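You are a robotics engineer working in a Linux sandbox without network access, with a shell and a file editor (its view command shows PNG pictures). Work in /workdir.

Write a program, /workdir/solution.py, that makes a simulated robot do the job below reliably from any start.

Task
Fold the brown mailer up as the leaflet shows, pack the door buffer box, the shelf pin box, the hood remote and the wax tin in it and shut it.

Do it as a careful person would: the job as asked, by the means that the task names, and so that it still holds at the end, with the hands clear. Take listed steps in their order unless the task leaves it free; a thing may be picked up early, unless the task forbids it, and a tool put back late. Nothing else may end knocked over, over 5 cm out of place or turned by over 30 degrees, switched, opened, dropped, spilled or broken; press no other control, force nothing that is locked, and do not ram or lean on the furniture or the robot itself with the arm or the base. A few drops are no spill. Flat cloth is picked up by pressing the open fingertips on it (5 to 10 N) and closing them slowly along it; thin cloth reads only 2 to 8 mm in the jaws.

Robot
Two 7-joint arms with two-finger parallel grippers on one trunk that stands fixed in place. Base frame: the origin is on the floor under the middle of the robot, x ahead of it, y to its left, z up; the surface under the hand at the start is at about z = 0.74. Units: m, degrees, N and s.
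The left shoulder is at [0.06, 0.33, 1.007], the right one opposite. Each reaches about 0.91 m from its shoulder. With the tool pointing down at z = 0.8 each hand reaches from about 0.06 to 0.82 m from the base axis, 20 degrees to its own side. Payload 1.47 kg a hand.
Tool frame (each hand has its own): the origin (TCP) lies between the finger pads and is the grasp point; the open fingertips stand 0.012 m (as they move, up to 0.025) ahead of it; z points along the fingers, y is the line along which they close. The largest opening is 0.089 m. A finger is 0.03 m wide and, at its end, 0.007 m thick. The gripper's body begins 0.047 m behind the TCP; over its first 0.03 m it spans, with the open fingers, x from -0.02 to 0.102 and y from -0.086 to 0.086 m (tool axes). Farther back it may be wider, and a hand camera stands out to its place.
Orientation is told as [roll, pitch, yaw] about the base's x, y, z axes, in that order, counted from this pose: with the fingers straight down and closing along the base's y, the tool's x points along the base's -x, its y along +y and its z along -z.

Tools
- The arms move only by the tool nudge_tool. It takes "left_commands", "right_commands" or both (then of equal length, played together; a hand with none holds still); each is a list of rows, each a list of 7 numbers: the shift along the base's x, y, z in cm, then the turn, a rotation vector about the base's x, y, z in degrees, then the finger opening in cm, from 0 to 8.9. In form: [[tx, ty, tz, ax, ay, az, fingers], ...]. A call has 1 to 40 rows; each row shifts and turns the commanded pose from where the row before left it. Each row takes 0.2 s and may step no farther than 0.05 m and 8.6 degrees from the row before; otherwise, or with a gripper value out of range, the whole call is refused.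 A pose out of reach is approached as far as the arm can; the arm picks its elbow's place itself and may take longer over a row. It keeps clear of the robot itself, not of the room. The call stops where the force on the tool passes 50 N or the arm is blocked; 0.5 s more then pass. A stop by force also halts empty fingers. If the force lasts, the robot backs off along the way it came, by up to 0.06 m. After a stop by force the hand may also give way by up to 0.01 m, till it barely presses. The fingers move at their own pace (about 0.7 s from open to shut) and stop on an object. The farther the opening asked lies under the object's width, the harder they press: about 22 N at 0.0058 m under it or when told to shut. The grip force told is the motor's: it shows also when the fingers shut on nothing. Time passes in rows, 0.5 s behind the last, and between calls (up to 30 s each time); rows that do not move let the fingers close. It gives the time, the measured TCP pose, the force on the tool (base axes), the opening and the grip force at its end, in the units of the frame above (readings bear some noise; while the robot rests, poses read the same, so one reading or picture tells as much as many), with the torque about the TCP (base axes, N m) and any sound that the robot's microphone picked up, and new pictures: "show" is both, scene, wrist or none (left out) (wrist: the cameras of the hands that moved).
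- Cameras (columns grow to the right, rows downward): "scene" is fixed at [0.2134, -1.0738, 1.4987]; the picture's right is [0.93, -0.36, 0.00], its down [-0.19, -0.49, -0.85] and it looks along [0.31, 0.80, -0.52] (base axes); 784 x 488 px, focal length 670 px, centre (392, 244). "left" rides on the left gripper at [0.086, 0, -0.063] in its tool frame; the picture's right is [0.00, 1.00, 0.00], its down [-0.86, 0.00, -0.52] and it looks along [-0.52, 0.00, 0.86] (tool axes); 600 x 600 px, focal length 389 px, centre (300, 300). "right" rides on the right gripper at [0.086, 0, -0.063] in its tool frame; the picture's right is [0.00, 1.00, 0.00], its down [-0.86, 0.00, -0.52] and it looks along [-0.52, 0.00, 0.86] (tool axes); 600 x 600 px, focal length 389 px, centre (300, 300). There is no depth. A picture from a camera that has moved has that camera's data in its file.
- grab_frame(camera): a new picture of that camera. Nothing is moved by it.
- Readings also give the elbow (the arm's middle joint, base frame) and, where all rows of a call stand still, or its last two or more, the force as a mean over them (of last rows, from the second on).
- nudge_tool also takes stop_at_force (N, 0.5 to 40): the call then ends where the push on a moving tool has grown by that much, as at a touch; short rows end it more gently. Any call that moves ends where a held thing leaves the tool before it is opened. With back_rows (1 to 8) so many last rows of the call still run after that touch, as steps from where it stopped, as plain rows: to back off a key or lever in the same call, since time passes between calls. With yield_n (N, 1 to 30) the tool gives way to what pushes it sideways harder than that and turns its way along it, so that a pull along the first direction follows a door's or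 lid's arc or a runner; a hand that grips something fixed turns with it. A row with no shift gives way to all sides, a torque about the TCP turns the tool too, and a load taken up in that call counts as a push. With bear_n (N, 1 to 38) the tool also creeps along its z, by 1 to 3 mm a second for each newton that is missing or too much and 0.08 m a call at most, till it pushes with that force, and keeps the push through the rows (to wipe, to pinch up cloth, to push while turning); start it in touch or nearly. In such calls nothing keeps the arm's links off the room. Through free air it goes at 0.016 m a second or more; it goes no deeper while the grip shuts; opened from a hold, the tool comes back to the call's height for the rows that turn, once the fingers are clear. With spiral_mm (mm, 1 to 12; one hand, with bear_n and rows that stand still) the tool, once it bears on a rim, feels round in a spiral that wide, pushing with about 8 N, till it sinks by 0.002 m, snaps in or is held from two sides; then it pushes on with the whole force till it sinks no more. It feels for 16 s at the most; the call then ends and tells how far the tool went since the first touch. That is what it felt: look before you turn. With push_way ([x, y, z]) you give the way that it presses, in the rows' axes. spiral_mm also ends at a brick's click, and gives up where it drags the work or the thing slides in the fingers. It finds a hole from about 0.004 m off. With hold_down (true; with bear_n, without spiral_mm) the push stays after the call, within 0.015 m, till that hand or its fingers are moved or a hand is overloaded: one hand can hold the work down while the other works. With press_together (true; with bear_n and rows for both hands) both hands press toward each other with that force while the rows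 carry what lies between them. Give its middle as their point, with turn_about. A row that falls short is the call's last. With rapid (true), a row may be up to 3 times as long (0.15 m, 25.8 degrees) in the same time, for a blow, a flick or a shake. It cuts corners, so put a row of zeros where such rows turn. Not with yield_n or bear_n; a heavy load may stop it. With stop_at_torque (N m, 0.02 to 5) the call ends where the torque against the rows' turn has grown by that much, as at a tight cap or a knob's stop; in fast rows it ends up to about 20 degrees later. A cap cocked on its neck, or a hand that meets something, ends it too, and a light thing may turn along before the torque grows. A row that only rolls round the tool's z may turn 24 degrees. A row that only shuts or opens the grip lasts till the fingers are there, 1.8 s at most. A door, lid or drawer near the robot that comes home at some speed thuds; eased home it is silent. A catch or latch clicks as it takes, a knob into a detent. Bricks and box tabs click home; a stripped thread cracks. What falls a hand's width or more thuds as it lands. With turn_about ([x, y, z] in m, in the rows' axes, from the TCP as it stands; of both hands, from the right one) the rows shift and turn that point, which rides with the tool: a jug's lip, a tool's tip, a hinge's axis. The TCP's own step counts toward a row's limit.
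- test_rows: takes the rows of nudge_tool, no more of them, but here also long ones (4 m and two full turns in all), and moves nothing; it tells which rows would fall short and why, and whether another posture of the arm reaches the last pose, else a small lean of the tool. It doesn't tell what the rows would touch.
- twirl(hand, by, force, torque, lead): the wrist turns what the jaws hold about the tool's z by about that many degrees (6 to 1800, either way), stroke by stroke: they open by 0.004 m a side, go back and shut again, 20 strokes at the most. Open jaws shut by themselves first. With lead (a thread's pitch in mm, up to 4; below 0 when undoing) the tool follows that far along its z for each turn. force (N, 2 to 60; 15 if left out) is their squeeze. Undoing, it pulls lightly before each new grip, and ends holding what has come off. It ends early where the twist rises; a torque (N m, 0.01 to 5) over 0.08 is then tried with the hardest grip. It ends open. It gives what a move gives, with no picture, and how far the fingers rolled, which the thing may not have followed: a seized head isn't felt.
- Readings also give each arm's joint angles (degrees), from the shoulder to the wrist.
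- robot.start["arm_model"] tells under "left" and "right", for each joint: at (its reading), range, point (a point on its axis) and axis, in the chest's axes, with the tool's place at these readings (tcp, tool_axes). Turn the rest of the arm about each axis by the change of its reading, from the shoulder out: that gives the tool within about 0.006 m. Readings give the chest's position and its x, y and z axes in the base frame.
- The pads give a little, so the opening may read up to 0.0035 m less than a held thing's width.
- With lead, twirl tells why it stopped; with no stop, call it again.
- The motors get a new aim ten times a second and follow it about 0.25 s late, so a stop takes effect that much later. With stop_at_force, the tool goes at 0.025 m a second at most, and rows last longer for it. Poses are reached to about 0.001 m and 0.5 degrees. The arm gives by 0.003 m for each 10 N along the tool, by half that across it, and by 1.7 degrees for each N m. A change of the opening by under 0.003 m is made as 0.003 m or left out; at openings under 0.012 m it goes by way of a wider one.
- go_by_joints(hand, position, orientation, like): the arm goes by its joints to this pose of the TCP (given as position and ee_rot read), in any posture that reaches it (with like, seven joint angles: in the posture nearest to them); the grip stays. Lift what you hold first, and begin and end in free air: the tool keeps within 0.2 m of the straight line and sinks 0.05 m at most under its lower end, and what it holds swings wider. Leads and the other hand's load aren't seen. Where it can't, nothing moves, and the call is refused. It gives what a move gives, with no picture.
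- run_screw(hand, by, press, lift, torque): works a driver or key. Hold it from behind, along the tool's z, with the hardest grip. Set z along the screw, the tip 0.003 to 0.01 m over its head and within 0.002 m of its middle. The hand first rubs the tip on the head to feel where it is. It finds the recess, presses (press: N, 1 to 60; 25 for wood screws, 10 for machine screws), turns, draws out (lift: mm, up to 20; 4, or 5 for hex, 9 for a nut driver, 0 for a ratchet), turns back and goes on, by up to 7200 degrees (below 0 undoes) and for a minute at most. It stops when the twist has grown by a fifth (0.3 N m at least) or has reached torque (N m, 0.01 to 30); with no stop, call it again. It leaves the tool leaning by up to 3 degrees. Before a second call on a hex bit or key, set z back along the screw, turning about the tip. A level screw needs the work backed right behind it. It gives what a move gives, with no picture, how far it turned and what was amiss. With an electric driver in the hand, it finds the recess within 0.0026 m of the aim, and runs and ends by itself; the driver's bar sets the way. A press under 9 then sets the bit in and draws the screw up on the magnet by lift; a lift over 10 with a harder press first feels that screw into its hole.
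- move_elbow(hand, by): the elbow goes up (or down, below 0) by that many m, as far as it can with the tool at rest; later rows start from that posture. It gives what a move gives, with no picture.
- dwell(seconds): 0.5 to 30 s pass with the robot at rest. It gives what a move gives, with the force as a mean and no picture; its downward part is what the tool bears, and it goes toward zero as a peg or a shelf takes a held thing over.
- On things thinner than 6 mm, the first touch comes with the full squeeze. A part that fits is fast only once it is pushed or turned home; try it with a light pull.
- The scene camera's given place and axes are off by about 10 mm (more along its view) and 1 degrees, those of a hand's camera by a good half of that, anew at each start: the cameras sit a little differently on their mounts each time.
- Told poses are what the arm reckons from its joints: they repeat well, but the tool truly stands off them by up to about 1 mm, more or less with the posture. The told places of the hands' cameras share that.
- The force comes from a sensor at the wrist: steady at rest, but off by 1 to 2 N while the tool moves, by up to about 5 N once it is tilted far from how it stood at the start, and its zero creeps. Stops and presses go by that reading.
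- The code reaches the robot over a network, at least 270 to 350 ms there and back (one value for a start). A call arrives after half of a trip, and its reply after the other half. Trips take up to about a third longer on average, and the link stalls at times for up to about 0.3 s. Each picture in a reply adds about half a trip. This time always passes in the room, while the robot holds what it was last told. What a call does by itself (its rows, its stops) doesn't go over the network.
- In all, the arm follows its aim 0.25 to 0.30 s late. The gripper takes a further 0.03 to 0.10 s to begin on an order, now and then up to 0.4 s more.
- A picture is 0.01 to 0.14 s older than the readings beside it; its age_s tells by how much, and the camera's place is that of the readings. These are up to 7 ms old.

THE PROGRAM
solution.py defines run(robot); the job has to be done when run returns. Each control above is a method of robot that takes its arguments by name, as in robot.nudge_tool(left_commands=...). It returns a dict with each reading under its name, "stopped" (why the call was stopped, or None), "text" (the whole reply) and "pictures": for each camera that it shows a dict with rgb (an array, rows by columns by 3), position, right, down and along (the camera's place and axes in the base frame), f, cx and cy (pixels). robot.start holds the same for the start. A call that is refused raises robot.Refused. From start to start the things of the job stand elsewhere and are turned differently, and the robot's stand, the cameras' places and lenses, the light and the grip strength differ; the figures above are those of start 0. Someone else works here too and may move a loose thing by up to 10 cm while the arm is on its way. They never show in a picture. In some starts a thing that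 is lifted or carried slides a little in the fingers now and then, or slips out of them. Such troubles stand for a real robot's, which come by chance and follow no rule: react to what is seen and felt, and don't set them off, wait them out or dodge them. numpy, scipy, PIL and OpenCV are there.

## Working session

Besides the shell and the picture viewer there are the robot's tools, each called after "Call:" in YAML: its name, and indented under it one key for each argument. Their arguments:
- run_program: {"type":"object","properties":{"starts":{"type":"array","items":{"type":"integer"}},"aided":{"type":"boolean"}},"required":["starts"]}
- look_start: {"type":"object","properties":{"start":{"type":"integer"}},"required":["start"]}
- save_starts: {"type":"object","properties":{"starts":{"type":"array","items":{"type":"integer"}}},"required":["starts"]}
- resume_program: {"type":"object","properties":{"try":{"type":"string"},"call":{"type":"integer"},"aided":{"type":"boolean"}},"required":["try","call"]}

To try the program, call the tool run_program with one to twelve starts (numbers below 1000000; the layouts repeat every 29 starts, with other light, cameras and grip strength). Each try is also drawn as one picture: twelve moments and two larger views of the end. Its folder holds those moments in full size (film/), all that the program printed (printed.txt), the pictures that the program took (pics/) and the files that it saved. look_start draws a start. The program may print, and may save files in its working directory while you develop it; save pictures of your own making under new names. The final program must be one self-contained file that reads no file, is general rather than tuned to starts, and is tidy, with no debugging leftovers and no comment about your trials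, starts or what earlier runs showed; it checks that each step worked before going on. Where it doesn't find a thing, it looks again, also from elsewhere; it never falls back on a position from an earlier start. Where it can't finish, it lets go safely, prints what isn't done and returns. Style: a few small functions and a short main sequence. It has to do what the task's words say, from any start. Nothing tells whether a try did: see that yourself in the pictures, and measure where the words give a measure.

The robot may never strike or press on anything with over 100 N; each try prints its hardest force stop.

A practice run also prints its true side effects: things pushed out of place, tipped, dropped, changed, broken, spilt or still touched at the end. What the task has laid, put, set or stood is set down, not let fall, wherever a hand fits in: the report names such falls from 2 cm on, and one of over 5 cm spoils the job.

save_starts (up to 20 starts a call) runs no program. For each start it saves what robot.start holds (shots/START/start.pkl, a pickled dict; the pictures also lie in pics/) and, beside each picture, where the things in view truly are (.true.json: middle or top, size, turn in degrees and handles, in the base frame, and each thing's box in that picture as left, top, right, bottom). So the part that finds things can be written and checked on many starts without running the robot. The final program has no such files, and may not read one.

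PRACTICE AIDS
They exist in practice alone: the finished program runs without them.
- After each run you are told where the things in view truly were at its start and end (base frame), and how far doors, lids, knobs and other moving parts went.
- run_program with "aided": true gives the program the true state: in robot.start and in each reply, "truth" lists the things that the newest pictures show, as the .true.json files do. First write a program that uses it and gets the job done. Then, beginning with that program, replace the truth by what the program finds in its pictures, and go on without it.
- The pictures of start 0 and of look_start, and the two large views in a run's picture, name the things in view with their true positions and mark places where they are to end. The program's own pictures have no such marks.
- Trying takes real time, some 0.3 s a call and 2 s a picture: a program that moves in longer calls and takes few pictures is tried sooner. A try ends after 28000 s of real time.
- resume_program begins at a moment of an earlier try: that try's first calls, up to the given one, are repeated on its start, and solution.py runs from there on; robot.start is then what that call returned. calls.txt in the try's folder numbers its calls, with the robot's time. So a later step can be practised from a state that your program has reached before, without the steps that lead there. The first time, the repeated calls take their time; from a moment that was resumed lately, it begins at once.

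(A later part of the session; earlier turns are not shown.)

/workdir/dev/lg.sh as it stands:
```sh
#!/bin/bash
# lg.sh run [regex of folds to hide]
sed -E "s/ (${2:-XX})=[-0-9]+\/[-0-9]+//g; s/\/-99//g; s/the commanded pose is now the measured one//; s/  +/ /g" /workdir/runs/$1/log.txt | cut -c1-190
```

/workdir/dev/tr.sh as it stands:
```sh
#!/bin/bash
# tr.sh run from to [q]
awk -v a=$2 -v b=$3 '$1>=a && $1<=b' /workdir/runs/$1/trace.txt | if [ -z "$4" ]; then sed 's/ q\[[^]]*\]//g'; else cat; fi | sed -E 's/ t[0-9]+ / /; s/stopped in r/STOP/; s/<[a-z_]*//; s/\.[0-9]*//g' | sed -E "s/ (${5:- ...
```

Call:
run_program:
  starts: [294,91,323,344,366,390,419,432]
  aided: true

```text
start 294: the program ran to its end; ended at 1194 s after 470 calls; force stops 0; side effects: none; picture: runs/068_start294/film.png
truly, at the start (base frame, m): brown mailer middle [0.612, 0.052, 0.741], turned 57.0 degrees; door buffer box middle [0.513, -0.327, 0.748], turned -156.0 degrees; brown mailer inside top [0.609, 0.054, 0.743], turned 57.0 degrees; shelf pin box middle [0.518, 0.341, 0.749], turned -41.0 degrees; hood remote middle [0.676, -0.352, 0.748], turned 89.0 degrees; wax tin middle [0.8, 0.292, 0.749], turned 24.0 degrees; brown mailer left inner wall middle [0.505, -0.115, 0.741], turned to 0.0 degrees (shut 90.0, open 0.0); brown mailer tuck flap middle [0.39, 0.195, 0.741], turned to -0.0 degrees (shut 90.0, open 0.0); brown mailer left wall top middle [0.523, -0.087, 0.741], turned to 0.0 degrees (shut 90.0, open 0.0); brown mailer lid middle [0.461, 0.149, 0.741], turned to -0.0 degrees (shut 90.0, open 0.0); brown mailer left outer wall middle [0.542, -0.057, 0.741], turned to -0.0 degrees (shut 90.0, open 0.0); brown mailer right lid wing middle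 [0.52, 0.242, 0.741], turned to 0.0 degrees (shut 90.0, open 0.0); brown mailer left back ear middle [0.472, -0.002, 0.741], turned to 0.0 degrees (shut 90.0, open 0.0); brown mailer left lid wing middle [0.401, 0.057, 0.741], turned to 0.0 degrees (shut 90.0, open 0.0); brown mailer back wall middle [0.536, 0.101, 0.741], turned to -0.0 degrees (shut 90.0, open 0.0); brown mailer left front ear middle [0.622, -0.098, 0.741], turned to -0.0 degrees (shut 90.0, open 0.0)
truly, at the end (base frame, m): brown mailer right wall top middle [0.485, -0.045, 0.804], turned to 94.0 degrees (shut 90.0, open 0.0); brown mailer right outer wall middle [0.485, -0.048, 0.773], turned to 89.6 degrees (shut 90.0, open 0.0); brown mailer right lid wing middle [0.486, -0.037, 0.779], turned to 89.0 degrees (shut 90.0, open 0.0); brown mailer right inner wall middle [0.485, -0.041, 0.773], turned to 85.3 degrees (shut 90.0, open 0.0); brown mailer lid middle [0.488, 0.05, 0.802], turned to 91.1 degrees (shut 90.0, open 0.0); brown mailer left wall top middle [0.49, 0.145, 0.805], turned to 89.1 degrees (shut 90.0, open 0.0); brown mailer front wall middle [0.428, 0.052, 0.773], turned to 89.2 degrees (shut 90.0, open 0.0); brown mailer tuck flap middle [0.431, 0.052, 0.772], turned to 88.5 degrees (shut 90.0, open 0.0); brown mailer back wall middle [0.546, 0.049, 0.773], turned to 91.2 degrees (shut 90.0, open 0.0); brown mailer left outer wall middle [0.49, 0.149, 0.773], turned to 89.6 degrees (shut 90.0, open 0.0); brown mailer left lid wing middle [0.49, 0.138, 0.779], turned to 89.1 degrees (shut 90.0, open 0.0); brown mailer left inner wall middle [0.49, 0.142, 0.774], turned to 90.2 degrees (shut 90.0, open 0.0)
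truly, parts that move: brown mailer left inner wall turns from 90 (shut) to 0 (open) degrees: 0 at the start, 0 to 108.2 on the way, 90.2 at the end; brown mailer tuck flap turns from 90 (shut) to 0 (open) degrees: -0 at the start, -0.5 to 108.9 on the way, 88.5 at the end; brown mailer left wall top turns from 90 (shut) to 0 (open) degrees: 0 at the start, -0.7 to 98.2 on the way, 89.1 at the end; brown mailer lid turns from 90 (shut) to 0 (open) degrees: -0 at the start, -2.9 to 91.1 on the way, 91.1 at the end; brown mailer left outer wall turns from 90 (shut) to 0 (open) degrees: -0 at the start, -0 to 90.4 on the way, 89.6 at the end; brown mailer right lid wing turns from 90 (shut) to 0 (open) degrees: 0 at the start, -1.6 to 165.8 on the way, 89 at the end; brown mailer left back ear turns from 90 (shut) to 0 (open) degrees: 0 at the start, -2.3 to 132.9 on the way, 89.5 at the end; brown mailer left lid wing turns from 90 (shut) to 0 (open) degrees: 0 at the start, -0.1 to 165.7 on the way, 89.1 at the end
DONE

start 91: the program ran to its end; ended at 1155 s after 456 calls; force stops 0; side effects: none; picture: runs/068_start91/film.png
truly, at the start (base frame, m): brown mailer middle [0.612, 0.052, 0.741], turned 57.0 degrees; door buffer box middle [0.513, -0.327, 0.748], turned -156.0 degrees; brown mailer inside top [0.609, 0.054, 0.743], turned 57.0 degrees; shelf pin box middle [0.518, 0.341, 0.749], turned -41.0 degrees; hood remote middle [0.676, -0.352, 0.748], turned 89.0 degrees; wax tin middle [0.8, 0.292, 0.749], turned 24.0 degrees; brown mailer tuck flap middle [0.39, 0.195, 0.741], turned to -0.0 degrees (shut 90.0, open 0.0); brown mailer lid middle [0.461, 0.149, 0.741], turned to -0.0 degrees (shut 90.0, open 0.0); brown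 mailer left inner wall middle [0.505, -0.115, 0.741], turned to 0.0 degrees (shut 90.0, open 0.0); brown mailer right lid wing middle [0.52, 0.242, 0.741], turned to 0.0 degrees (shut 90.0, open 0.0); brown mailer left lid wing middle [0.401, 0.057, 0.741], turned to 0.0 degrees (shut 90.0, open 0.0); brown mailer left wall top middle [0.523, -0.087, 0.741], turned to 0.0 degrees (shut 90.0, open 0.0); brown mailer back wall middle [0.536, 0.101, 0.741], turned to -0.0 degrees (shut 90.0, open 0.0); brown mailer left outer wall middle [0.542, -0.057, 0.741], turned to -0.0 degrees (shut 90.0, open 0.0); brown mailer right back ear middle [0.603, 0.202, 0.741], turned to 0.0 degrees (shut 90.0, open 0.0); brown mailer left back ear middle [0.472, -0.002, 0.741], turned to 0.0 degrees (shut 90.0, open 0.0)
truly, at the end (base frame, m): brown mailer right wall top middle [0.495, -0.046, 0.804], turned to 94.0 degrees (shut 90.0, open 0.0); brown mailer right outer wall middle [0.495, -0.05, 0.773], turned to 89.6 degrees (shut 90.0, open 0.0); brown mailer right lid wing middle [0.496, -0.039, 0.779], turned to 89.0 degrees (shut 90.0, open 0.0); brown mailer right inner wall middle [0.495, -0.043, 0.773], turned to 85.3 degrees (shut 90.0, open 0.0); brown mailer left wall top middle [0.49, 0.144, 0.804], turned to 91.1 degrees (shut 90.0, open 0.0); brown mailer lid middle [0.493, 0.049, 0.802], turned to 91.1 degrees (shut 90.0, open 0.0); brown mailer front wall middle [0.433, 0.047, 0.773], turned to 89.2 degrees (shut 90.0, open 0.0); brown mailer tuck flap middle [0.436, 0.047, 0.772], turned to 88.5 degrees (shut 90.0, open 0.0); brown mailer left outer wall middle [0.49, 0.147, 0.773], turned to 89.6 degrees (shut 90.0, open 0.0); brown mailer back wall middle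 [0.551, 0.051, 0.773], turned to 91.2 degrees (shut 90.0, open 0.0); brown mailer left lid wing middle [0.49, 0.136, 0.779], turned to 89.0 degrees (shut 90.0, open 0.0); brown mailer left inner wall middle [0.49, 0.14, 0.773], turned to 88.3 degrees (shut 90.0, open 0.0)
truly, parts that move: brown mailer tuck flap turns from 90 (shut) to 0 (open) degrees: -0 at the start, -0.5 to 111.5 on the way, 88.5 at the end; brown mailer lid turns from 90 (shut) to 0 (open) degrees: -0 at the start, -3 to 91.1 on the way, 91.1 at the end; brown mailer left inner wall turns from 90 (shut) to 0 (open) degrees: 0 at the start, 0 to 107.5 on the way, 88.3 at the end; brown mailer right lid wing turns from 90 (shut) to 0 (open) degrees: 0 at the start, -0.8 to 165.1 on the way, 89 at the end; brown mailer left lid wing turns from 90 (shut) to 0 (open) degrees: 0 at the start, 0 to 166 on the way, 89 at the end; brown mailer left wall top turns from 90 (shut) to 0 (open) degrees: 0 at the start, -0.6 to 98.2 on the way, 91.1 at the end; brown mailer back wall turns from 90 (shut) to 0 (open) degrees: -0 at the start, -0 to 91.2 on the way, 91.2 at the end; brown mailer left outer wall turns from 90 (shut) to 0 (open) degrees: -0 at the start, -0 to 90.4 on the way, 89.6 at the end
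DONE

start 323: the program ran to its end; ended at 1238 s after 491 calls; force stops 0; side effects: none; picture: runs/068_start323/film.png
truly, at the start (base frame, m): brown mailer middle [0.612, 0.052, 0.741], turned 57.0 degrees; door buffer box middle [0.513, -0.327, 0.748], turned -156.0 degrees; brown mailer inside top [0.609, 0.054, 0.743], turned 57.0 degrees; shelf pin box middle [0.518, 0.341, 0.749], turned -41.0 degrees; hood remote middle [0.676, -0.352, 0.748], turned 89.0 degrees; wax tin middle [0.8, 0.292, 0.749], turned 24.0 degrees; brown mailer right lid wing middle [0.52, 0.242, 0.741], turned to 0.0 degrees (shut 90.0, open 0.0); brown mailer right back ear middle [0.603, 0.202, 0.741], turned to 0.0 degrees (shut 90.0, open 0.0); brown mailer lid middle [0.461, 0.149, 0.741], turned to -0.0 degrees (shut 90.0, open 0.0); brown mailer back wall middle [0.536, 0.101, 0.741], turned to -0.0 degrees (shut 90.0, open 0.0); brown mailer tuck flap middle [0.39, 0.195, 0.741], turned to -0.0 degrees (shut 90.0, open 0.0); brown mailer right outer wall middle [0.683, 0.162, 0.741], turned to -0.0 degrees (shut 90.0, open 0.0); brown mailer right wall top middle [0.702, 0.191, 0.741], turned to 0.0 degrees (shut 90.0, open 0.0); brown mailer right inner wall middle [0.72, 0.22, 0.741], turned to 0.0 degrees (shut 90.0, open 0.0); brown mailer left lid wing middle [0.401, 0.057, 0.741], turned to 0.0 degrees (shut 90.0, open 0.0); brown mailer left back ear middle [0.472, -0.002, 0.741], turned to 0.0 degrees (shut 90.0, open 0.0)
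truly, at the end (base frame, m): brown mailer right wall top middle [0.493, -0.045, 0.804], turned to 94.0 degrees (shut 90.0, open 0.0); brown mailer right outer wall middle [0.493, -0.049, 0.773], turned to 89.6 degrees (shut 90.0, open 0.0); brown mailer right lid wing middle [0.493, -0.037, 0.779], turned to 89.0 degrees (shut 90.0, open 0.0); brown mailer right inner wall middle [0.492, -0.041, 0.773], turned to 85.3 degrees (shut 90.0, open 0.0); brown mailer lid middle [0.488, 0.05, 0.802], turned to 91.1 degrees (shut 90.0, open 0.0); brown mailer left wall top middle [0.484, 0.145, 0.804], turned to 93.0 degrees (shut 90.0, open 0.0); brown mailer front wall middle [0.429, 0.047, 0.773], turned to 89.2 degrees (shut 90.0, open 0.0); brown mailer tuck flap middle [0.432, 0.047, 0.772], turned to 88.5 degrees (shut 90.0, open 0.0); brown mailer back wall middle [0.547, 0.053, 0.773], turned to 91.2 degrees (shut 90.0, open 0.0); brown mailer left outer wall middle [0.484, 0.148, 0.773], turned to 89.6 degrees (shut 90.0, open 0.0); brown mailer left lid wing middle [0.485, 0.137, 0.779], turned to 89.0 degrees (shut 90.0, open 0.0); brown mailer left inner wall middle [0.484, 0.141, 0.773], turned to 86.3 degrees (shut 90.0, open 0.0)
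truly, parts that move: brown mailer right lid wing turns from 90 (shut) to 0 (open) degrees: 0 at the start, -1.6 to 164.7 on the way, 89 at the end; brown mailer right back ear turns from 90 (shut) to 0 (open) degrees: 0 at the start, -1.1 to 135.4 on the way, 89.5 at the end; brown mailer lid turns from 90 (shut) to 0 (open) degrees: -0 at the start, -3.5 to 91.1 on the way, 91.1 at the end; brown mailer back wall turns from 90 (shut) to 0 (open) degrees: -0 at the start, -0 to 91.2 on the way, 91.2 at the end; brown mailer tuck flap turns from 90 (shut) to 0 (open) degrees: -0 at the start, -0.6 to 114.7 on the way, 88.5 at the end; brown mailer right outer wall turns from 90 (shut) to 0 (open) degrees: -0 at the start, -0 to 90.4 on the way, 89.6 at the end; brown mailer right wall top turns from 90 (shut) to 0 (open) degrees: 0 at the start, -0.6 to 98.2 on the way, 94 at the end; brown mailer right inner wall turns from 90 (shut) to 0 (open) degrees: 0 at the start, 0 to 108.7 on the way, 85.3 at the end
DONE

start 344: the program ran to its end; ended at 1300 s after 516 calls; force stops 0; side effects: none; picture: runs/068_start344/film.png
truly, at the start (base frame, m): brown mailer middle [0.648, 0.059, 0.741], turned 92.0 degrees; door buffer box middle [0.532, -0.243, 0.748], turned -153.0 degrees; brown mailer inside top [0.644, 0.059, 0.743], turned 92.0 degrees; shelf pin box middle [0.495, 0.293, 0.749], turned 57.0 degrees; hood remote middle [0.736, -0.273, 0.748], turned -177.0 degrees; wax tin middle [0.809, 0.214, 0.749], turned 173.0 degrees; brown mailer left lid wing middle [0.471, -0.056, 0.741], turned to 0.0 degrees (shut 90.0, open 0.0); brown mailer left back ear middle [0.562, -0.064, 0.741], turned to 0.0 degrees (shut 90.0,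 open 0.0); brown mailer right lid wing middle [0.465, 0.165, 0.741], turned to 0.0 degrees (shut 90.0, open 0.0); brown mailer lid middle [0.468, 0.054, 0.741], turned to -0.0 degrees (shut 90.0, open 0.0); brown mailer tuck flap middle [0.383, 0.052, 0.741], turned to -0.0 degrees (shut 90.0, open 0.0); brown mailer right back ear middle [0.555, 0.178, 0.741], turned to 0.0 degrees (shut 90.0, open 0.0); brown mailer left inner wall middle [0.653, -0.14, 0.741], turned to 0.0 degrees (shut 90.0, open 0.0); brown mailer left wall top middle [0.652, -0.105, 0.741], turned to 0.0 degrees (shut 90.0, open 0.0); brown mailer left outer wall middle [0.651, -0.071, 0.741], turned to -0.0 degrees (shut 90.0, open 0.0); brown mailer back wall middle [0.557, 0.057, 0.741], turned to -0.0 degrees (shut 90.0, open 0.0)
truly, at the end (base frame, m): brown mailer middle [0.491, 0.051, 0.741], turned -91.0 degrees; brown mailer inside top [0.495, 0.051, 0.743], turned -91.0 degrees; hood remote middle [0.487, 0.114, 0.751], turned 88.0 degrees; wax tin middle [0.47, 0.056, 0.752], turned -98.0 degrees; brown mailer right lid wing middle [0.488, -0.036, 0.824], turned to 88.0 degrees (shut 90.0, open 0.0); brown mailer left lid wing middle [0.491, 0.138, 0.824], turned to 90.1 degrees (shut 90.0, open 0.0); brown mailer right wall top middle [0.49, -0.044, 0.804], turned to 93.9 degrees (shut 90.0, open 0.0); brown mailer left wall top middle [0.493, 0.147, 0.805], turned to 85.7 degrees (shut 90.0, open 0.0); brown mailer tuck flap middle [0.435, 0.052, 0.871], turned to 56.9 degrees (shut 90.0, open 0.0); brown mailer right outer wall middle [0.489, -0.047, 0.773], turned to 89.6 degrees (shut 90.0, open 0.0); brown mailer left outer wall middle [0.493, 0.15, 0.773], turned to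 89.6 degrees (shut 90.0, open 0.0); brown mailer lid middle [0.505, 0.051, 0.842], turned to 48.4 degrees (shut 90.0, open 0.0); brown mailer back wall middle [0.549, 0.05, 0.773], turned to 91.1 degrees (shut 90.0, open 0.0); brown mailer front wall middle [0.432, 0.052, 0.773], turned to 90.3 degrees (shut 90.0, open 0.0)
truly, parts that move: brown mailer left lid wing turns from 90 (shut) to 0 (open) degrees: 0 at the start, -0.1 to 167.2 on the way, 90.1 at the end; brown mailer left back ear turns from 90 (shut) to 0 (open) degrees: 0 at the start, -2.5 to 134.5 on the way, 89.5 at the end; brown mailer right lid wing turns from 90 (shut) to 0 (open) degrees: 0 at the start, -1.2 to 167 on the way, 88 at the end; brown mailer lid turns from 90 (shut) to 0 (open) degrees: -0 at the start, -2.6 to 85.3 on the way, 48.4 at the end; brown mailer tuck flap turns from 90 (shut) to 0 (open) degrees: -0 at the start, -0.5 to 112.9 on the way, 56.9 at the end; brown mailer right back ear turns from 90 (shut) to 0 (open) degrees: 0 at the start, -1.1 to 133.1 on the way, 89.5 at the end; brown mailer left inner wall turns from 90 (shut) to 0 (open) degrees: 0 at the start, 0 to 108.6 on the way, 93.7 at the end; brown mailer left wall top turns from 90 (shut) to 0 (open) degrees: 0 at the start, -0.9 to 98.2 on the way, 85.7 at the end
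FAILED

start 366: the program ran to its end; ended at 1158 s after 459 calls; force stops 0; side effects: none; picture: runs/068_start366/film.png
truly, at the start (base frame, m): brown mailer middle [0.571, -0.023, 0.741], turned -108.0 degrees; door buffer box middle [0.865, -0.226, 0.748], turned -99.0 degrees; brown mailer inside top [0.575, -0.024, 0.743], turned -108.0 degrees; shelf pin box middle [0.531, 0.276, 0.749], turned 168.0 degrees; hood remote middle [0.458, -0.359, 0.748], turned -60.0 degrees; wax tin middle [0.804, 0.167, 0.749], turned -153.0 degrees; brown mailer right front ear middle [0.448, -0.11, 0.741], turned to -0.0 degrees (shut 90.0, open 0.0); brown mailer right inner wall middle [0.508, -0.212, 0.741], turned to 0.0 degrees (shut 90.0, open 0.0); brown mailer right wall top middle [0.519, -0.18, 0.741], turned to 0.0 degrees (shut 90.0, open 0.0); brown mailer left front ear middle [0.525, 0.12, 0.741], turned to -0.0 degrees (shut 90.0, open 0.0); brown mailer right outer wall middle [0.53, -0.146, 0.741], turned to -0.0 degrees (shut 90.0, open 0.0); brown mailer front wall middle [0.485, 0.005, 0.741], turned to 0.0 degrees (shut 90.0, open 0.0); brown mailer left outer wall middle [0.612, 0.1, 0.741], turned to -0.0 degrees (shut 90.0, open 0.0); brown mailer left wall top middle [0.623, 0.133, 0.741], turned to 0.0 degrees (shut 90.0, open 0.0); brown mailer right back ear middle [0.617, -0.166, 0.741], turned to 0.0 degrees (shut 90.0, open 0.0); brown mailer left inner wall middle [0.634, 0.166, 0.741], turned to 0.0 degrees (shut 90.0, open 0.0)
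truly, at the end (base frame, m): brown mailer middle [0.49, -0.024, 0.741], turned -91.0 degrees; brown mailer right wall top middle [0.488, -0.12, 0.804], turned to 93.0 degrees (shut 90.0, open 0.0); brown mailer right outer wall middle [0.488, -0.123, 0.773], turned to 89.6 degrees (shut 90.0, open 0.0); brown mailer right lid wing middle [0.489, -0.112, 0.779], turned to 89.0 degrees (shut 90.0, open 0.0); brown mailer right inner wall middle [0.488, -0.116, 0.773], turned to 86.3 degrees (shut 90.0, open 0.0); brown mailer lid middle [0.49, -0.024, 0.803], turned to 90.6 degrees (shut 90.0, open 0.0); brown mailer left wall top middle [0.491, 0.071, 0.805], turned to 90.3 degrees (shut 90.0, open 0.0); brown mailer tuck flap middle [0.433, -0.024, 0.773], turned to 89.0 degrees (shut 90.0, open 0.0); brown mailer front wall middle [0.43, -0.024, 0.773], turned to 89.2 degrees (shut 90.0, open 0.0); brown mailer back wall middle [0.548, -0.025, 0.773], turned to 91.2 degrees (shut 90.0, open 0.0); brown mailer left lid wing middle [0.491, 0.063, 0.779], turned to 89.0 degrees (shut 90.0, open 0.0); brown mailer left outer wall middle [0.491, 0.074, 0.773], turned to 89.6 degrees (shut 90.0, open 0.0); brown mailer left inner wall middle [0.491, 0.067, 0.773], turned to 89.0 degrees (shut 90.0, open 0.0)
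truly, parts that move: brown mailer right front ear turns from 90 (shut) to 0 (open) degrees: -0 at the start, -1.4 to 137.6 on the way, 89.5 at the end; brown mailer right inner wall turns from 90 (shut) to 0 (open) degrees: 0 at the start, 0 to 109.6 on the way, 86.3 at the end; brown mailer right wall top turns from 90 (shut) to 0 (open) degrees: 0 at the start, -0.1 to 96.2 on the way, 93 at the end; brown mailer left front ear turns from 90 (shut) to 0 (open) degrees: -0 at the start, -1.4 to 133.8 on the way, 89.5 at the end; brown mailer right outer wall turns from 90 (shut) to 0 (open) degrees: -0 at the start, -0 to 90.8 on the way, 89.6 at the end; brown mailer front wall turns from 90 (shut) to 0 (open) degrees: 0 at the start, 0 to 135 on the way, 89.2 at the end; brown mailer left outer wall turns from 90 (shut) to 0 (open) degrees: -0 at the start, -0.1 to 90.4 on the way, 89.6 at the end; brown mailer left wall top turns from 90 (shut) to 0 (open) degrees: 0 at the start, -0.8 to 98.3 on the way, 90.3 at the end
DONE

start 390: the program ran to its end; ended at 391 s after 188 calls; force stops 0; side effects: none; picture: runs/068_start390/film.png
truly, at the start (base frame, m): brown mailer middle [0.584, -0.102, 0.741], turned -63.0 degrees; door buffer box middle [0.666, -0.427, 0.748], turned -109.0 degrees; brown mailer inside top [0.587, -0.101, 0.743], turned -63.0 degrees; shelf pin box middle [0.567, 0.193, 0.749], turned -73.0 degrees; hood remote middle [0.521, -0.466, 0.748], turned -118.0 degrees; wax tin middle [0.717, 0.163, 0.749], turned 145.0 degrees; brown mailer right front ear middle [0.559, -0.251, 0.741], turned to -0.0 degrees (shut 90.0, open 0.0); brown mailer front wall middle [0.503, -0.143, 0.741], turned to 0.0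 degrees (shut 90.0, open 0.0); brown mailer right outer wall middle [0.642, -0.218, 0.741], turned to -0.0 degrees (shut 90.0, open 0.0); brown mailer right wall top middle [0.658, -0.25, 0.741], turned to 0.0 degrees (shut 90.0, open 0.0); brown mailer right inner wall middle [0.674, -0.28, 0.741], turned to 0.0 degrees (shut 90.0, open 0.0); brown mailer right back ear middle [0.718, -0.17, 0.741], turned to 0.0 degrees (shut 90.0, open 0.0); brown mailer left front ear middle [0.449, -0.035, 0.741], turned to -0.0 degrees (shut 90.0, open 0.0); brown mailer back wall middle [0.665, -0.061, 0.741], turned to -0.0 degrees (shut 90.0, open 0.0); brown mailer left outer wall middle [0.525, 0.014, 0.741], turned to -0.0 degrees (shut 90.0, open 0.0); yellow t-shirt middle [0.694, 0.651, 0.742], its own corners (two of the hem, then the upper outer ends) [[0.503, 0.483, 0.742], [0.477, 0.783, 0.743], [0.775, 0.889, 0.743], [0.816, 0.43, 0.743]], the middle of its top edge [0.874, 0.666, 0.742], 100% lying open
truly, at the end (base frame, m): brown mailer middle [0.513, -0.06, 0.751], turned -90.0 degrees; door buffer box middle [0.666, -0.427, 0.748], turned -109.0 degrees; brown mailer inside top [0.518, -0.06, 0.752], turned -90.0 degrees; shelf pin box middle [0.602, 0.229, 0.749], turned -72.0 degrees; hood remote middle [0.521, -0.466, 0.748], turned -118.0 degrees; wax tin middle [0.688, 0.177, 0.749], turned 145.0 degrees; brown mailer right inner wall middle [0.513, -0.259, 0.751], turned to -0.0 degrees (shut 90.0, open 0.0); brown mailer left inner wall middle [0.514, 0.139, 0.751], turned to 0.0 degrees (shut 90.0, open 0.0); brown mailer left front ear middle [0.448, 0.061, 0.79], turned to -1.1 degrees (shut 90.0, open 0.0); brown mailer right front ear middle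 [0.448, -0.181, 0.79], turned to -1.1 degrees (shut 90.0, open 0.0); brown mailer right wall top middle [0.513, -0.225, 0.751], turned to 0.1 degrees (shut 90.0, open 0.0); brown mailer left wall top middle [0.514, 0.105, 0.751], turned to -0.0 degrees (shut 90.0, open 0.0); brown mailer right outer wall middle [0.513, -0.19, 0.751], turned to 0.0 degrees (shut 90.0, open 0.0); brown mailer left outer wall middle [0.514, 0.07, 0.751], turned to 0.0 degrees (shut 90.0, open 0.0); brown mailer right back ear middle [0.602, -0.181, 0.742], turned to 0.0 degrees (shut 90.0, open 0.0); brown mailer left back ear middle [0.602, 0.061, 0.742], turned to 0.0 degrees (shut 90.0, open 0.0)
truly, parts that move: brown mailer right front ear turns from 90 (shut) to 0 (open) degrees: -0 at the start, -1.9 to -0 on the way, -1.1 at the end; brown mailer front wall turns from 90 (shut) to 0 (open) degrees: 0 at the start, 0 to 135.6 on the way, 67.7 at the end; brown mailer right outer wall turns from 90 (shut) to 0 (open) degrees: -0 at the start, -0 to 0.1 on the way, 0 at the end; brown mailer right wall top turns from 90 (shut) to 0 (open) degrees: 0 at the start, 0 to 0.1 on the way, 0.1 at the end; brown mailer right inner wall turns from 90 (shut) to 0 (open) degrees: 0 at the start, 0 to 0 on the way, -0 at the end; brown mailer right back ear turns from 90 (shut) to 0 (open) degrees: 0 at the start, 0 to 0 on the way, 0 at the end; brown mailer left front ear turns from 90 (shut) to 0 (open) degrees: -0 at the start, -1.9 to -0 on the way, -1.1 at the end; brown mailer back wall turns from 90 (shut) to 0 (open) degrees: -0 at the start, -0 to 64.1 on the way, 9.1 at the end
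FAILED

start 419: the program ran to its end; ended at 1463 s after 533 calls; force stops 0; side effects: none; picture: runs/068_start419/film.png
truly, at the start (base frame, m): brown mailer middle [0.584, -0.102, 0.741], turned -63.0 degrees; door buffer box middle [0.666, -0.427, 0.748], turned -109.0 degrees; brown mailer inside top [0.587, -0.101, 0.743], turned -63.0 degrees; shelf pin box middle [0.567, 0.193, 0.749], turned -73.0 degrees; hood remote middle [0.521, -0.466, 0.748], turned -118.0 degrees; wax tin middle [0.717, 0.163, 0.749], turned 145.0 degrees; brown mailer left inner wall middle [0.494, 0.075, 0.741], turned to 0.0 degrees (shut 90.0, open 0.0); brown mailer left wall top middle [0.509, 0.045, 0.741], turned to 0.0 degrees (shut 90.0, open 0.0); brown mailer left outer wall middle [0.525, 0.014, 0.741], turned to -0.0 degrees (shut 90.0, open 0.0); brown mailer left front ear middle [0.449, -0.035, 0.741], turned to -0.0 degrees (shut 90.0, open 0.0); brown mailer left back ear middle [0.609, 0.046, 0.741], turned to 0.0 degrees (shut 90.0, open 0.0); brown mailer front wall middle [0.503, -0.143, 0.741], turned to 0.0 degrees (shut 90.0, open 0.0); brown mailer right front ear middle [0.559, -0.251, 0.741], turned to -0.0 degrees (shut 90.0, open 0.0); brown mailer left lid wing middle [0.695, 0.077, 0.741], turned to 0.0 degrees (shut 90.0, open 0.0); brown mailer back wall middle [0.665, -0.061, 0.741], turned to -0.0 degrees (shut 90.0, open 0.0); brown mailer right outer wall middle [0.642, -0.218, 0.741], turned to -0.0 degrees (shut 90.0, open 0.0)
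truly, at the end (base frame, m): brown mailer right wall top middle [0.536, -0.163, 0.804], turned to 92.7 degrees (shut 90.0, open 0.0); brown mailer right outer wall middle [0.536, -0.167, 0.773], turned to 89.6 degrees (shut 90.0, open 0.0); brown mailer right lid wing middle [0.536, -0.156, 0.781], turned to 89.0 degrees (shut 90.0, open 0.0); brown mailer right inner wall middle [0.536, -0.16, 0.773], turned to 86.6 degrees (shut 90.0, open 0.0); brown mailer lid middle [0.541, -0.068, 0.804], turned to 89.2 degrees (shut 90.0, open 0.0); brown mailer left wall top middle [0.546, 0.027, 0.805], turned to 87.8 degrees (shut 90.0, open 0.0); brown mailer tuck flap middle [0.485, -0.065, 0.776], turned to 90.5 degrees (shut 90.0, open 0.0); brown mailer front wall middle [0.482, -0.065, 0.773], turned to 89.2 degrees (shut 90.0, open 0.0); brown mailer back wall middle [0.599, -0.071, 0.773], turned to 91.2 degrees (shut 90.0, open 0.0); brown mailer left lid wing middle [0.545, 0.019, 0.781], turned to 89.0 degrees (shut 90.0, open 0.0); brown mailer left outer wall middle [0.546, 0.03, 0.773], turned to 89.6 degrees (shut 90.0, open 0.0); brown mailer left inner wall middle [0.546, 0.023, 0.774], turned to 91.6 degrees (shut 90.0, open 0.0)
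truly, parts that move: brown mailer left inner wall turns from 90 (shut) to 0 (open) degrees: 0 at the start, 0 to 108.4 on the way, 91.6 at the end; brown mailer left wall top turns from 90 (shut) to 0 (open) degrees: 0 at the start, -0.8 to 98.2 on the way, 87.8 at the end; brown mailer left outer wall turns from 90 (shut) to 0 (open) degrees: -0 at the start, -0 to 90.4 on the way, 89.6 at the end; brown mailer left front ear turns from 90 (shut) to 0 (open) degrees: -0 at the start, -1.7 to 137.1 on the way, 89.5 at the end; brown mailer left back ear turns from 90 (shut) to 0 (open) degrees: 0 at the start, 0 to 131.9 on the way, 89.5 at the end; brown mailer front wall turns from 90 (shut) to 0 (open) degrees: 0 at the start, 0 to 135.5 on the way, 89.2 at the end; brown mailer right front ear turns from 90 (shut) to 0 (open) degrees: -0 at the start, -1.7 to 138 on the way, 89.5 at the end; brown mailer left lid wing turns from 90 (shut) to 0 (open) degrees: 0 at the start, -1.3 to 156 on the way, 89 at the end
DONE

start 432: the program ran to its end; ended at 706 s after 288 calls; force stops 0; side effects: none; picture: runs/068_start432/film.png
truly, at the start (base frame, m): brown mailer middle [0.53, 0.057, 0.741], turned -77.0 degrees; door buffer box middle [0.623, -0.245, 0.748], turned -118.0 degrees; brown mailer inside top [0.533, 0.058, 0.743], turned -77.0 degrees; shelf pin box middle [0.587, 0.337, 0.749], turned -146.0 degrees; hood remote middle [0.802, -0.159, 0.748], turned -133.0 degrees; wax tin middle [0.763, 0.301, 0.749], turned -136.0 degrees; brown mailer right front ear middle [0.47, -0.082, 0.741], turned to -0.0 degrees (shut 90.0, open 0.0); brown mailer right wall top middle [0.567, -0.104, 0.741], turned to 0.0 degrees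 (shut 90.0, open 0.0); brown mailer left inner wall middle [0.484, 0.25, 0.741], turned to 0.0 degrees (shut 90.0, open 0.0); brown mailer right inner wall middle [0.575, -0.137, 0.741], turned to 0.0 degrees (shut 90.0, open 0.0); brown mailer right outer wall middle [0.559, -0.07, 0.741], turned to -0.0 degrees (shut 90.0, open 0.0); brown mailer left wall top middle [0.492, 0.217, 0.741], turned to 0.0 degrees (shut 90.0, open 0.0); brown mailer left outer wall middle [0.5, 0.183, 0.741], turned to -0.0 degrees (shut 90.0, open 0.0); brown mailer left front ear middle [0.415, 0.154, 0.741], turned to -0.0 degrees (shut 90.0, open 0.0); brown mailer front wall middle [0.442, 0.036, 0.741], turned to 0.0 degrees (shut 90.0, open 0.0); brown mailer left back ear middle [0.589, 0.195, 0.741], turned to 0.0 degrees (shut 90.0, open 0.0)
truly, at the end (base frame, m): brown mailer middle [0.49, -0.04, 0.794], turned -122.0 degrees; door buffer box middle [0.623, -0.245, 0.748], turned -119.0 degrees; brown mailer inside top [0.493, -0.042, 0.791], turned -122.0 degrees; shelf pin box middle [0.601, 0.432, 0.749], turned -148.0 degrees; wax tin middle [0.707, 0.3, 0.749], turned -136.0 degrees; brown mailer right front ear middle [0.449, -0.132, 0.85], turned to 79.3 degrees (shut 90.0, open 0.0); brown mailer right inner wall middle [0.485, -0.165, 0.825], turned to 72.8 degrees (shut 90.0, open 0.0); brown mailer front wall middle [0.486, -0.038, 0.87], turned to 70.8 degrees (shut 90.0, open 0.0); brown mailer right wall top middle [0.459, -0.182, 0.818], turned to 31.8 degrees (shut 90.0, open 0.0); brown mailer right outer wall middle [0.447, -0.152, 0.805], turned to 52.3 degrees (shut 90.0, open 0.0); brown mailer right lid wing middle [0.557, -0.211, 0.754], turned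 to 1.2 degrees (shut 90.0, open 0.0); brown mailer left front ear middle [0.556, 0.045, 0.853], turned to 62.7 degrees (shut 90.0, open 0.0); brown mailer back wall middle [0.54, -0.07, 0.745], turned to 68.8 degrees (shut 90.0, open 0.0); brown mailer lid middle [0.615, -0.117, 0.753], turned to 0.7 degrees (shut 90.0, open 0.0); brown mailer tuck flap middle [0.687, -0.162, 0.762], turned to -0.0 degrees (shut 90.0, open 0.0); brown mailer left back ear middle [0.593, 0.023, 0.768], turned to 61.2 degrees (shut 90.0, open 0.0)
truly, parts that move: brown mailer right front ear turns from 90 (shut) to 0 (open) degrees: -0 at the start, -1.3 to 136.8 on the way, 79.3 at the end; brown mailer right wall top turns from 90 (shut) to 0 (open) degrees: 0 at the start, -0.1 to 58.7 on the way, 31.8 at the end; brown mailer left inner wall turns from 90 (shut) to 0 (open) degrees: 0 at the start, 0 to 0.6 on the way, 0.6 at the end; brown mailer right inner wall turns from 90 (shut) to 0 (open) degrees: 0 at the start, 0 to 124.2 on the way, 72.8 at the end; brown mailer right outer wall turns from 90 (shut) to 0 (open) degrees: -0 at the start, -0 to 90.5 on the way, 52.3 at the end; brown mailer left wall top turns from 90 (shut) to 0 (open) degrees: 0 at the start, -0.1 to 2.7 on the way, 0.4 at the end; brown mailer left outer wall turns from 90 (shut) to 0 (open) degrees: -0 at the start, -0 to 12 on the way, 0.1 at the end; brown mailer left front ear turns from 90 (shut) to 0 (open) degrees: -0 at the start, -1.3 to 138.9 on the way, 62.7 at the end
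FAILED
```

```bash
cd /workdir
H='feR|beR|oR|toR|iR|feL|beL|oL|toL|iL'; echo 390; dev/lg.sh 068_start390 "$H" | tail -16; echo 432; dev/lg.sh 068_start432 | tail -14;  echo 344; dev/lg.sh 068_start344 "f|b|$H" | tail -32; echo 419;  dev/lg.sh 068_start419 "f|b|$H" | tail -36
```

```text
390
#67 F(514.9,-61.2,1.0) 0.82 err[ 0.9 -1.2 -0.2] 
== 67 fold_front t=139
 SHORT 80 left [-2.2 -0.1 -5.3] [-0.3 0.1 0.8] [-0.4 -0.3 -0.2] [ 32. 2. -16. 112. 1. 66. 106.]
#82 F(516.4,-60.8,1.5) 0.94 err[ 1.4 -0.8 0. ] f=67/70
== 82 lift_back t=182
#112 F(515.8,-60.3,0.8) 0.60 err[-2.2 -0.3 -0. ] f=81/89 l=5
== 112 lift_back t=245
 pry failed 131
#138 F(514.6,-60.3,0.5) 0.62 err[ 0.6 -0.3 -0.1] f=68/78 l=5
== 138 lift_back t=294
 pry failed 156
#163 F(514.3,-60.4,0.2) 0.61 err[ 0.3 -0.4 -0.1] f=67/77 l=5
== 163 lift_back t=342
 pry failed 181
#188 F(514.0,-60.3,-0.0) 0.62 err[ 1. -0.3 0.3] f=68/77 l=5
FAILED Failed('lifting the lid did not work') ['guarded:1596', 'f:1695', 'do_job:1691']
432
#144 F(488.4,51.7,0.5) 0.84 err[ 0.4 -0.3 -0.5] f=56/59 b=56/56 l=6 feR=84/79 beR=80/78
== 144 fold_ears 1 t=334
#162 F(489.3,51.1,0.9) 0.80 err[ 0.3 -0.9 -0.1] f=58/60 b=56/55 l=3 feL=82/80 beL=78/79 feR=84/79 beR=80/78
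== 162 fold_side -1 t=394
 SHORT 204 right [2.7 3.2 7.2] [ 0.5 -0.6 -0.2] [-0.2 -0.9 0.7] [ 11. 26. 24. 118. -16. 38. -135.]
 >205 stopped in row 2 (right hand): the held thing left the tool; 
 >209 stopped in row 2 (right hand): the held thing left the tool; 
 roll_in False
#215 F(491.7,92.4,-3.5) 0.85 err[ 0.7 -1.6 -0.5] f=65/68 b=64/64 l=1 feL=79/75 beL=77/77 feR=86 beR=80 oR=37 toR=48/27 iR=28/48
#231 F(491.7,92.8,-3.5) 0.79 err[-0.3 -1.2 -0.5] f=66/68 b=64/64 l=1 feL=76/75 beL=75/77 feR=87 beR=80/76 oR=37/36 toR=48/27 iR=29/48
#238 aside shelf pin box F(567.0,413.0,302.0) [602. 431.]
== 247 fold_side -1 t=600
 roll_in True
FAILED Failed('the mailer is not as it should be') ['guarded:1596', 'f:1695', 'do_job:1691', 'fold_side:1302', 'check:788']
344
#324 F(490.9,48.8,-1.5) 0.97 err[ 0.9 0.8 -0.3] l=1
== 324 carry_in hood remote t=779
#347 F(490.8,48.5,-1.3) 0.99 err[ 0.8 0.5 -0.2] l=1/1
 in box hood remote 3 [-4.5 61.9] (array([-5.2, 61.4, 11. ]), 89.0, 0)
== 347 carry_in door buffer box t=838
#369 F(490.7,48.6,-1.3) 0.99 err[ 0.7 0.6 -0.2] l=1/1
 in box door buffer box 3 [ -2.8 -53.1] (array([ -3.5, -55.7, 11. ]), -1.0, 0)
== 369 carry_in shelf pin box t=892
 lowered -5.2
#392 F(492.7,48.4,-1.3) 0.99 err[ 0.7 0.4 -0.1] l=1/1
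 not seen hood remote [0.488, 0.11, 0.751]
 in box shelf pin box 3 [31.9 5.7] (array([30.2, 5.2, 12. ]), -92.0, 0)
== 392 carry_in wax tin t=950
#412 F(492.7,48.5,-1.3) 0.99 err[ 0.7 0.5 -0.1] l=1/1
 not seen hood remote [0.488, 0.112, 0.751]
 in box wax tin 3 [-21.1 4.5] (array([-21.8, 5.1, 12. ]), -98.0, 0)
== 412 fold_wing -1 t=1007
#428 F(491.9,47.6,-1.9) 0.99 err[ 0.9 0.6 -0.1] l=2/1 wiR=89/87
== 428 fold_wing 1 t=1067
#445 F(491.2,48.9,-1.0) 0.98 err[ 0.2 -0.1 -0.1] l=3/1 wiL=90/90 wiR=89/87
== 445 crease_tuck t=1122
#461 F(491.7,49.2,-0.7) 0.99 err[0.7 0.2 0.2] l=4/3 t=42/44 wiL=86/90 wiR=85/87
== 461 shut_lid t=1166
#479 F(491.3,50.3,-1.0) 0.98 err[0.3 0.3 0.2] l=46/46 t=57/58 wiL=83/90 wiR=82/88
#479 F(491.3,50.3,-1.0) 0.00 err[0.3 0.3 0.2] l=46/46 t=57/58 wiL=83/90 wiR=82/88
== 479 shut_lid t=1210
#497 F(491.4,50.9,-1.0) 1.00 err[ 0.4 -0.1 0.2] l=49/48 t=56/57 wiL=81/90 wiR=80/88
#497 F(491.4,50.9,-1.0) 0.00 err[ 0.4 -0.1 0.2] l=49/48 t=56/57 wiL=81/90 wiR=80/88
== 497 shut_lid t=1253
#516 F(491.8,51.8,-0.9) 0.99 err[0.8 0.8 0.2] l=49/48 t=56/57 wiL=78/90 wiR=78/88
#516 F(491.8,51.8,-0.9) 0.00 err[0.8 0.8 0.2] l=49/48 t=56/57 wiL=78/90 wiR=78/88
FAILED Failed('shutting the lid did not work') ['guarded:1596', 'f:1695', 'do_job:1691']
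419
 thing off door buffer box F(535.4,-110.6,534.0) [-5.6 11.4 1. ] 1
 not seen hood remote [0.533, 0.0, 0.751]
 in box hood remote 3 [-2.8 63.9] (array([-2.3, 63.5, 11. ]), 90.0, 0)
== 396 carry_in wax tin t=1019
 lowered 7.1
#417 F(532.5,-63.5,-2.5) 0.93 err[ 0.5 1.5 -0.2] l=-1/-2
 not seen door buffer box [0.541, -0.122, 0.751]
 not seen hood remote [0.533, 0.0, 0.751]
 thing off wax tin F(510.5,-50.5,0.0) [-0.5 6.5 -0. ] 1
 in box wax tin 3 [-22.6 12. ] (array([-21.8, 5.5, 21. ]), -124.0, 26)
== 417 put_right shelf pin box t=1087
#432 F(541.6,-68.0,-3.0) 0.95 err[ 0.6 1. -0. ] l=-2/-2
 not seen door buffer box [0.55, -0.126, 0.751]
 not seen hood remote [0.542, -0.004, 0.751]
 not seen wax tin [0.518, -0.061, 0.761]
 in box shelf pin box 3 [16.3 13.9] (array([17.7, 14.9, 12. ]), 91.0, 0)
== 432 put_right hood remote t=1139
#447 F(541.6,-68.0,-3.0) 0.95 err[ 0.6 1. -0.1] l=-2/-2
 not seen door buffer box [0.55, -0.126, 0.751]
 not seen hood remote [0.549, -0.011, 0.751]
 not seen wax tin [0.518, -0.063, 0.752]
 in box hood remote 3 [ 4.1 55.3] (array([ 4.5, 57.3, 11. ]), 90.0, 0)
== 447 put_right hood remote t=1193
#462 F(541.5,-68.0,-3.0) 0.95 err[ 0.5 1. -0.1] l=-2/-2
 not seen door buffer box [0.55, -0.126, 0.751]
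 not seen wax tin [0.518, -0.063, 0.752]
 in box hood remote 3 [-4.2 61.9] (array([-3.7, 61.9, 11. ]), 91.0, 0)
== 462 fold_wing -1 t=1250
#479 F(540.9,-68.4,-3.6) 0.96 err[ 0.9 0.6 -0.1] l=-1/-2 wiR=84/84
== 479 fold_wing 1 t=1316
#494 F(541.5,-68.2,-3.4) 0.94 err[0.5 0.8 0.1] l=-2/-2 wiL=79/81 wiR=84/84
== 494 crease_tuck t=1364
#511 F(541.3,-67.5,-3.2) 0.99 err[0.3 1.5 0. ] l=3/3 t=43/44 wiL=71/81 wiR=84/84
== 511 shut_lid t=1409
#530 F(541.5,-67.2,-3.2) 0.99 err[ 0.5 0.8 -0.3] l=84 t=90 wiL=63/89 wiR=84/89
#533 F(539.6,-66.4,-3.4) 0.00 err[-1.4 1.6 -0.4] l=87/89 t=90/90 wiL=90/89 wiR=90/89
```

```bash
cd /workdir; H='feR|beR|oR|toR|iR|feL|beL|oL|toL|iL'; echo 344; dev/tr.sh 068_start344 467 476 '' "$H"; dev/tr.sh 068_start344 485 492 '' "$H"; for r in 068_start419 068_start366 068_start91 068_start323 068_start294; do echo $r; grep shut_lid runs/$r/trace.txt | sed 's/ q\[[^]]*\]//g; s/\.[0-9]*//g' | sed -E "s/ ($H|f|b)=-?[0-9]+//g; s/\|r[^T]*//" | tail -5 | head -4| cut -c1-150; done
```

```text
344
467 bear |R [-28 -104 63] F[-1 -0 29] w39 T[-0 -0] -0 wiR=87 f=90 l=3 b=90 t=44
468 shut_lid |L [47 46 232] F[0 -0 0] w31 |r [-28 -104 63] F[-1 -0 28] w39 T[-0 -0] -0 wiR=87 t=44 f=90 wiL=90 l=3 b=90
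469 shut_lid |L [42 46 168] F[-1 0 6] w42 |r [-28 -104 63] F[-0 -0 28] w39 T[-0 -0] -0 t=108 wiR=87 wiL=90 l=7 f=90 b=90
470 shut_lid |L [-27 45 88] F[-3 -0 5] w46 |r [-28 -104 63] F[-0 -0 28] w39 T[-0 -0] -0 wiR=89 t=113 l=62 wiL=90 f=89 b=91
471 shut_lid |L [-37 45 95] F[2 -0 1] w68 |r [-28 -104 63] F[-0 -0 28] w39 T[-0 -0] -0 wiR=89 t=66 l=62 wiL=90 f=89 b=91
472 shut_lid |L [-44 45 70] F[0 -0 4] w68 |r [-28 -104 63] F[-0 -0 28] w39 T[-0 -0] -0 wiR=89 l=84 t=62 wiL=90 f=90
473 shut_lid |L [-44 45 68] F[1 -1 6] w69 |r [-28 -104 63] F[-0 -0 28] w39 T[-0 -0] -0 wiR=89 l=85 t=56 wiL=90 f=90
474 shut_lid |L [-46 46 134] F[0 -0 0] w68 |r [-28 -104 63] F[-0 -0 28] w39 T[-0 -0] -0 wiR=88 t=56 wiL=90 l=49 f=90 b=91
475 let_up STOP |R [-27 -104 64] F[0 -1 2] w36 T[-0 -0] -0 wiR=88 t=56 wiL=90 l=48 f=90 b=91
476 let_up |R [-28 -104 113] F[0 0 0] w36 T[-0 -0] -0 t=56 wiR=88 wiL=90 l=45 f=90 b=91
485 bear |R [-27 -104 63] F[0 1 26] w38 T[-0 0] 0 wiR=88 l=46 t=58 f=90 b=91
486 shut_lid |L [46 45 231] F[0 -1 0] w30 |r [-27 -104 63] F[-0 1 28] w38 T[-0 0] 0 wiR=88 l=46 t=58 f=90 b=91 wiL=90
487 shut_lid |L [40 44 165] F[0 -0 0] w41 |r [-27 -104 63] F[-0 0 29] w38 T[-0 0] 0 wiR=88 l=46 t=58 wiL=90 f=90 b=91
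488 shut_lid |L [-26 45 87] F[0 -1 1] w47 |r [-27 -104 63] F[-0 0 28] w38 T[-0 0] 0 wiR=89 l=84 wiL=90 t=58 f=90 b=91
489 shut_lid |L [-39 45 95] F[0 -0 0] w68 |r [-27 -104 63] F[-0 0 28] w38 T[-0 0] 0 wiR=88 t=59 l=64 wiL=90 f=90 b=91
490 shut_lid |L [-45 44 70] F[-0 -0 2] w68 |r [-27 -104 63] F[-0 0 28] w38 T[-0 0] 0 wiR=89 t=60 l=85 f=90 wiL=90
491 shut_lid |L [-44 44 68] F[1 -1 6] w69 |r [-27 -104 63] F[-0 0 28] w38 T[-0 0] 0 wiR=89 t=57 l=85 f=90 wiL=90
492 shut_lid |L [-47 45 135] F[0 -0 0] w68 |r [-27 -104 63] F[-0 0 28] w38 T[-0 0] 0 wiR=89 t=57 l=57 wiL=90 f=90 b=91
068_start419
523 t1442 shut_lid |L [-44 45 65] F[1 -0 3] w69 T[-0 -0] 0 wiR=89 l=89 t=90
524 t1444 shut_lid |L [-45 46 133] F[0 0 -0] w68 T[-0 -0] 0 wiR=89 l=89 t=90
525 t1446 let_up<shut_lid |R [-27 -104 64] F[0 0 1] w36 T[-0 -0] 0 wiR=89 l=89 t=90
526 t1447 let_up<shut_lid stopped in r |R [-29 -104 70] F[-0 0 0] w36 T[-0 -0] 0 wiR=89 l=89 t=90 wiL=89
068_start366
449 t1136 shut_lid |L [-45 45 70] F[-1 1 1] w68 T[0 -0] -0 wiR=89 t=94 l=85 wiL=89
450 t1137 shut_lid |L [-47 46 64] F[0 -0 1] w68 T[0 -0] -0 wiR=89 t=90 l=90
451 t1140 shut_lid |L [-47 47 134] F[-1 0 -1] w68 T[0 -0] -0 wiR=89 l=91 t=89
452 t1142 let_up<shut_lid stopped in r |R [-29 -104 65] F[0 0 0] w36 T[0 -0] -0 wiR=89 l=91 t=89
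068_start91
446 t1131 shut_lid |L [-44 44 67] F[1 0 3] w69 T[0 1] 0 wiR=89 t=92 l=88
447 t1133 shut_lid |L [-46 44 63] F[1 0 5] w69 T[0 1] 0 wiR=89 l=91 t=88
448 t1135 shut_lid |L [-46 46 130] F[0 0 0] w68 T[0 1] 0 wiR=89 l=91 t=88
449 t1137 let_up<shut_lid stopped in r |R [-28 -104 64] F[0 -1 0] w36 T[0 2] 0 wiR=89 l=91 t=88
068_start323
481 t1215 shut_lid |L [-43 46 68] F[-0 0 3] w68 T[-1 0] 0 wiR=89 l=87 t=93 wiL=89
482 t1216 shut_lid |L [-45 47 63] F[0 -0 3] w68 T[-1 0] 0 wiR=89 l=91 t=88
483 t1219 shut_lid |L [-44 47 132] F[-0 0 0] w68 T[-1 0] 0 wiR=89 l=91 t=88
484 t1222 let_up<shut_lid stopped in r |R [-26 -103 64] F[-0 -0 0] w36 T[-1 0] 0 wiR=89 l=91 t=88
068_start294
460 t1172 shut_lid |L [-44 45 70] F[0 0 3] w68 T[-0 0] 0 wiR=89 t=93 l=86 wiL=89
461 t1173 shut_lid |L [-46 45 64] F[1 -0 2] w68 T[-0 0] 0 wiR=89 l=91 t=88
462 t1176 shut_lid |L [-47 45 134] F[0 -0 0] w68 T[-0 0] 0 wiR=89 l=91 t=88
463 t1177 let_up<shut_lid stopped in r |R [-27 -104 64] F[1 -0 2] w36 T[0 0] 0 wiR=89 l=91 t=88
```

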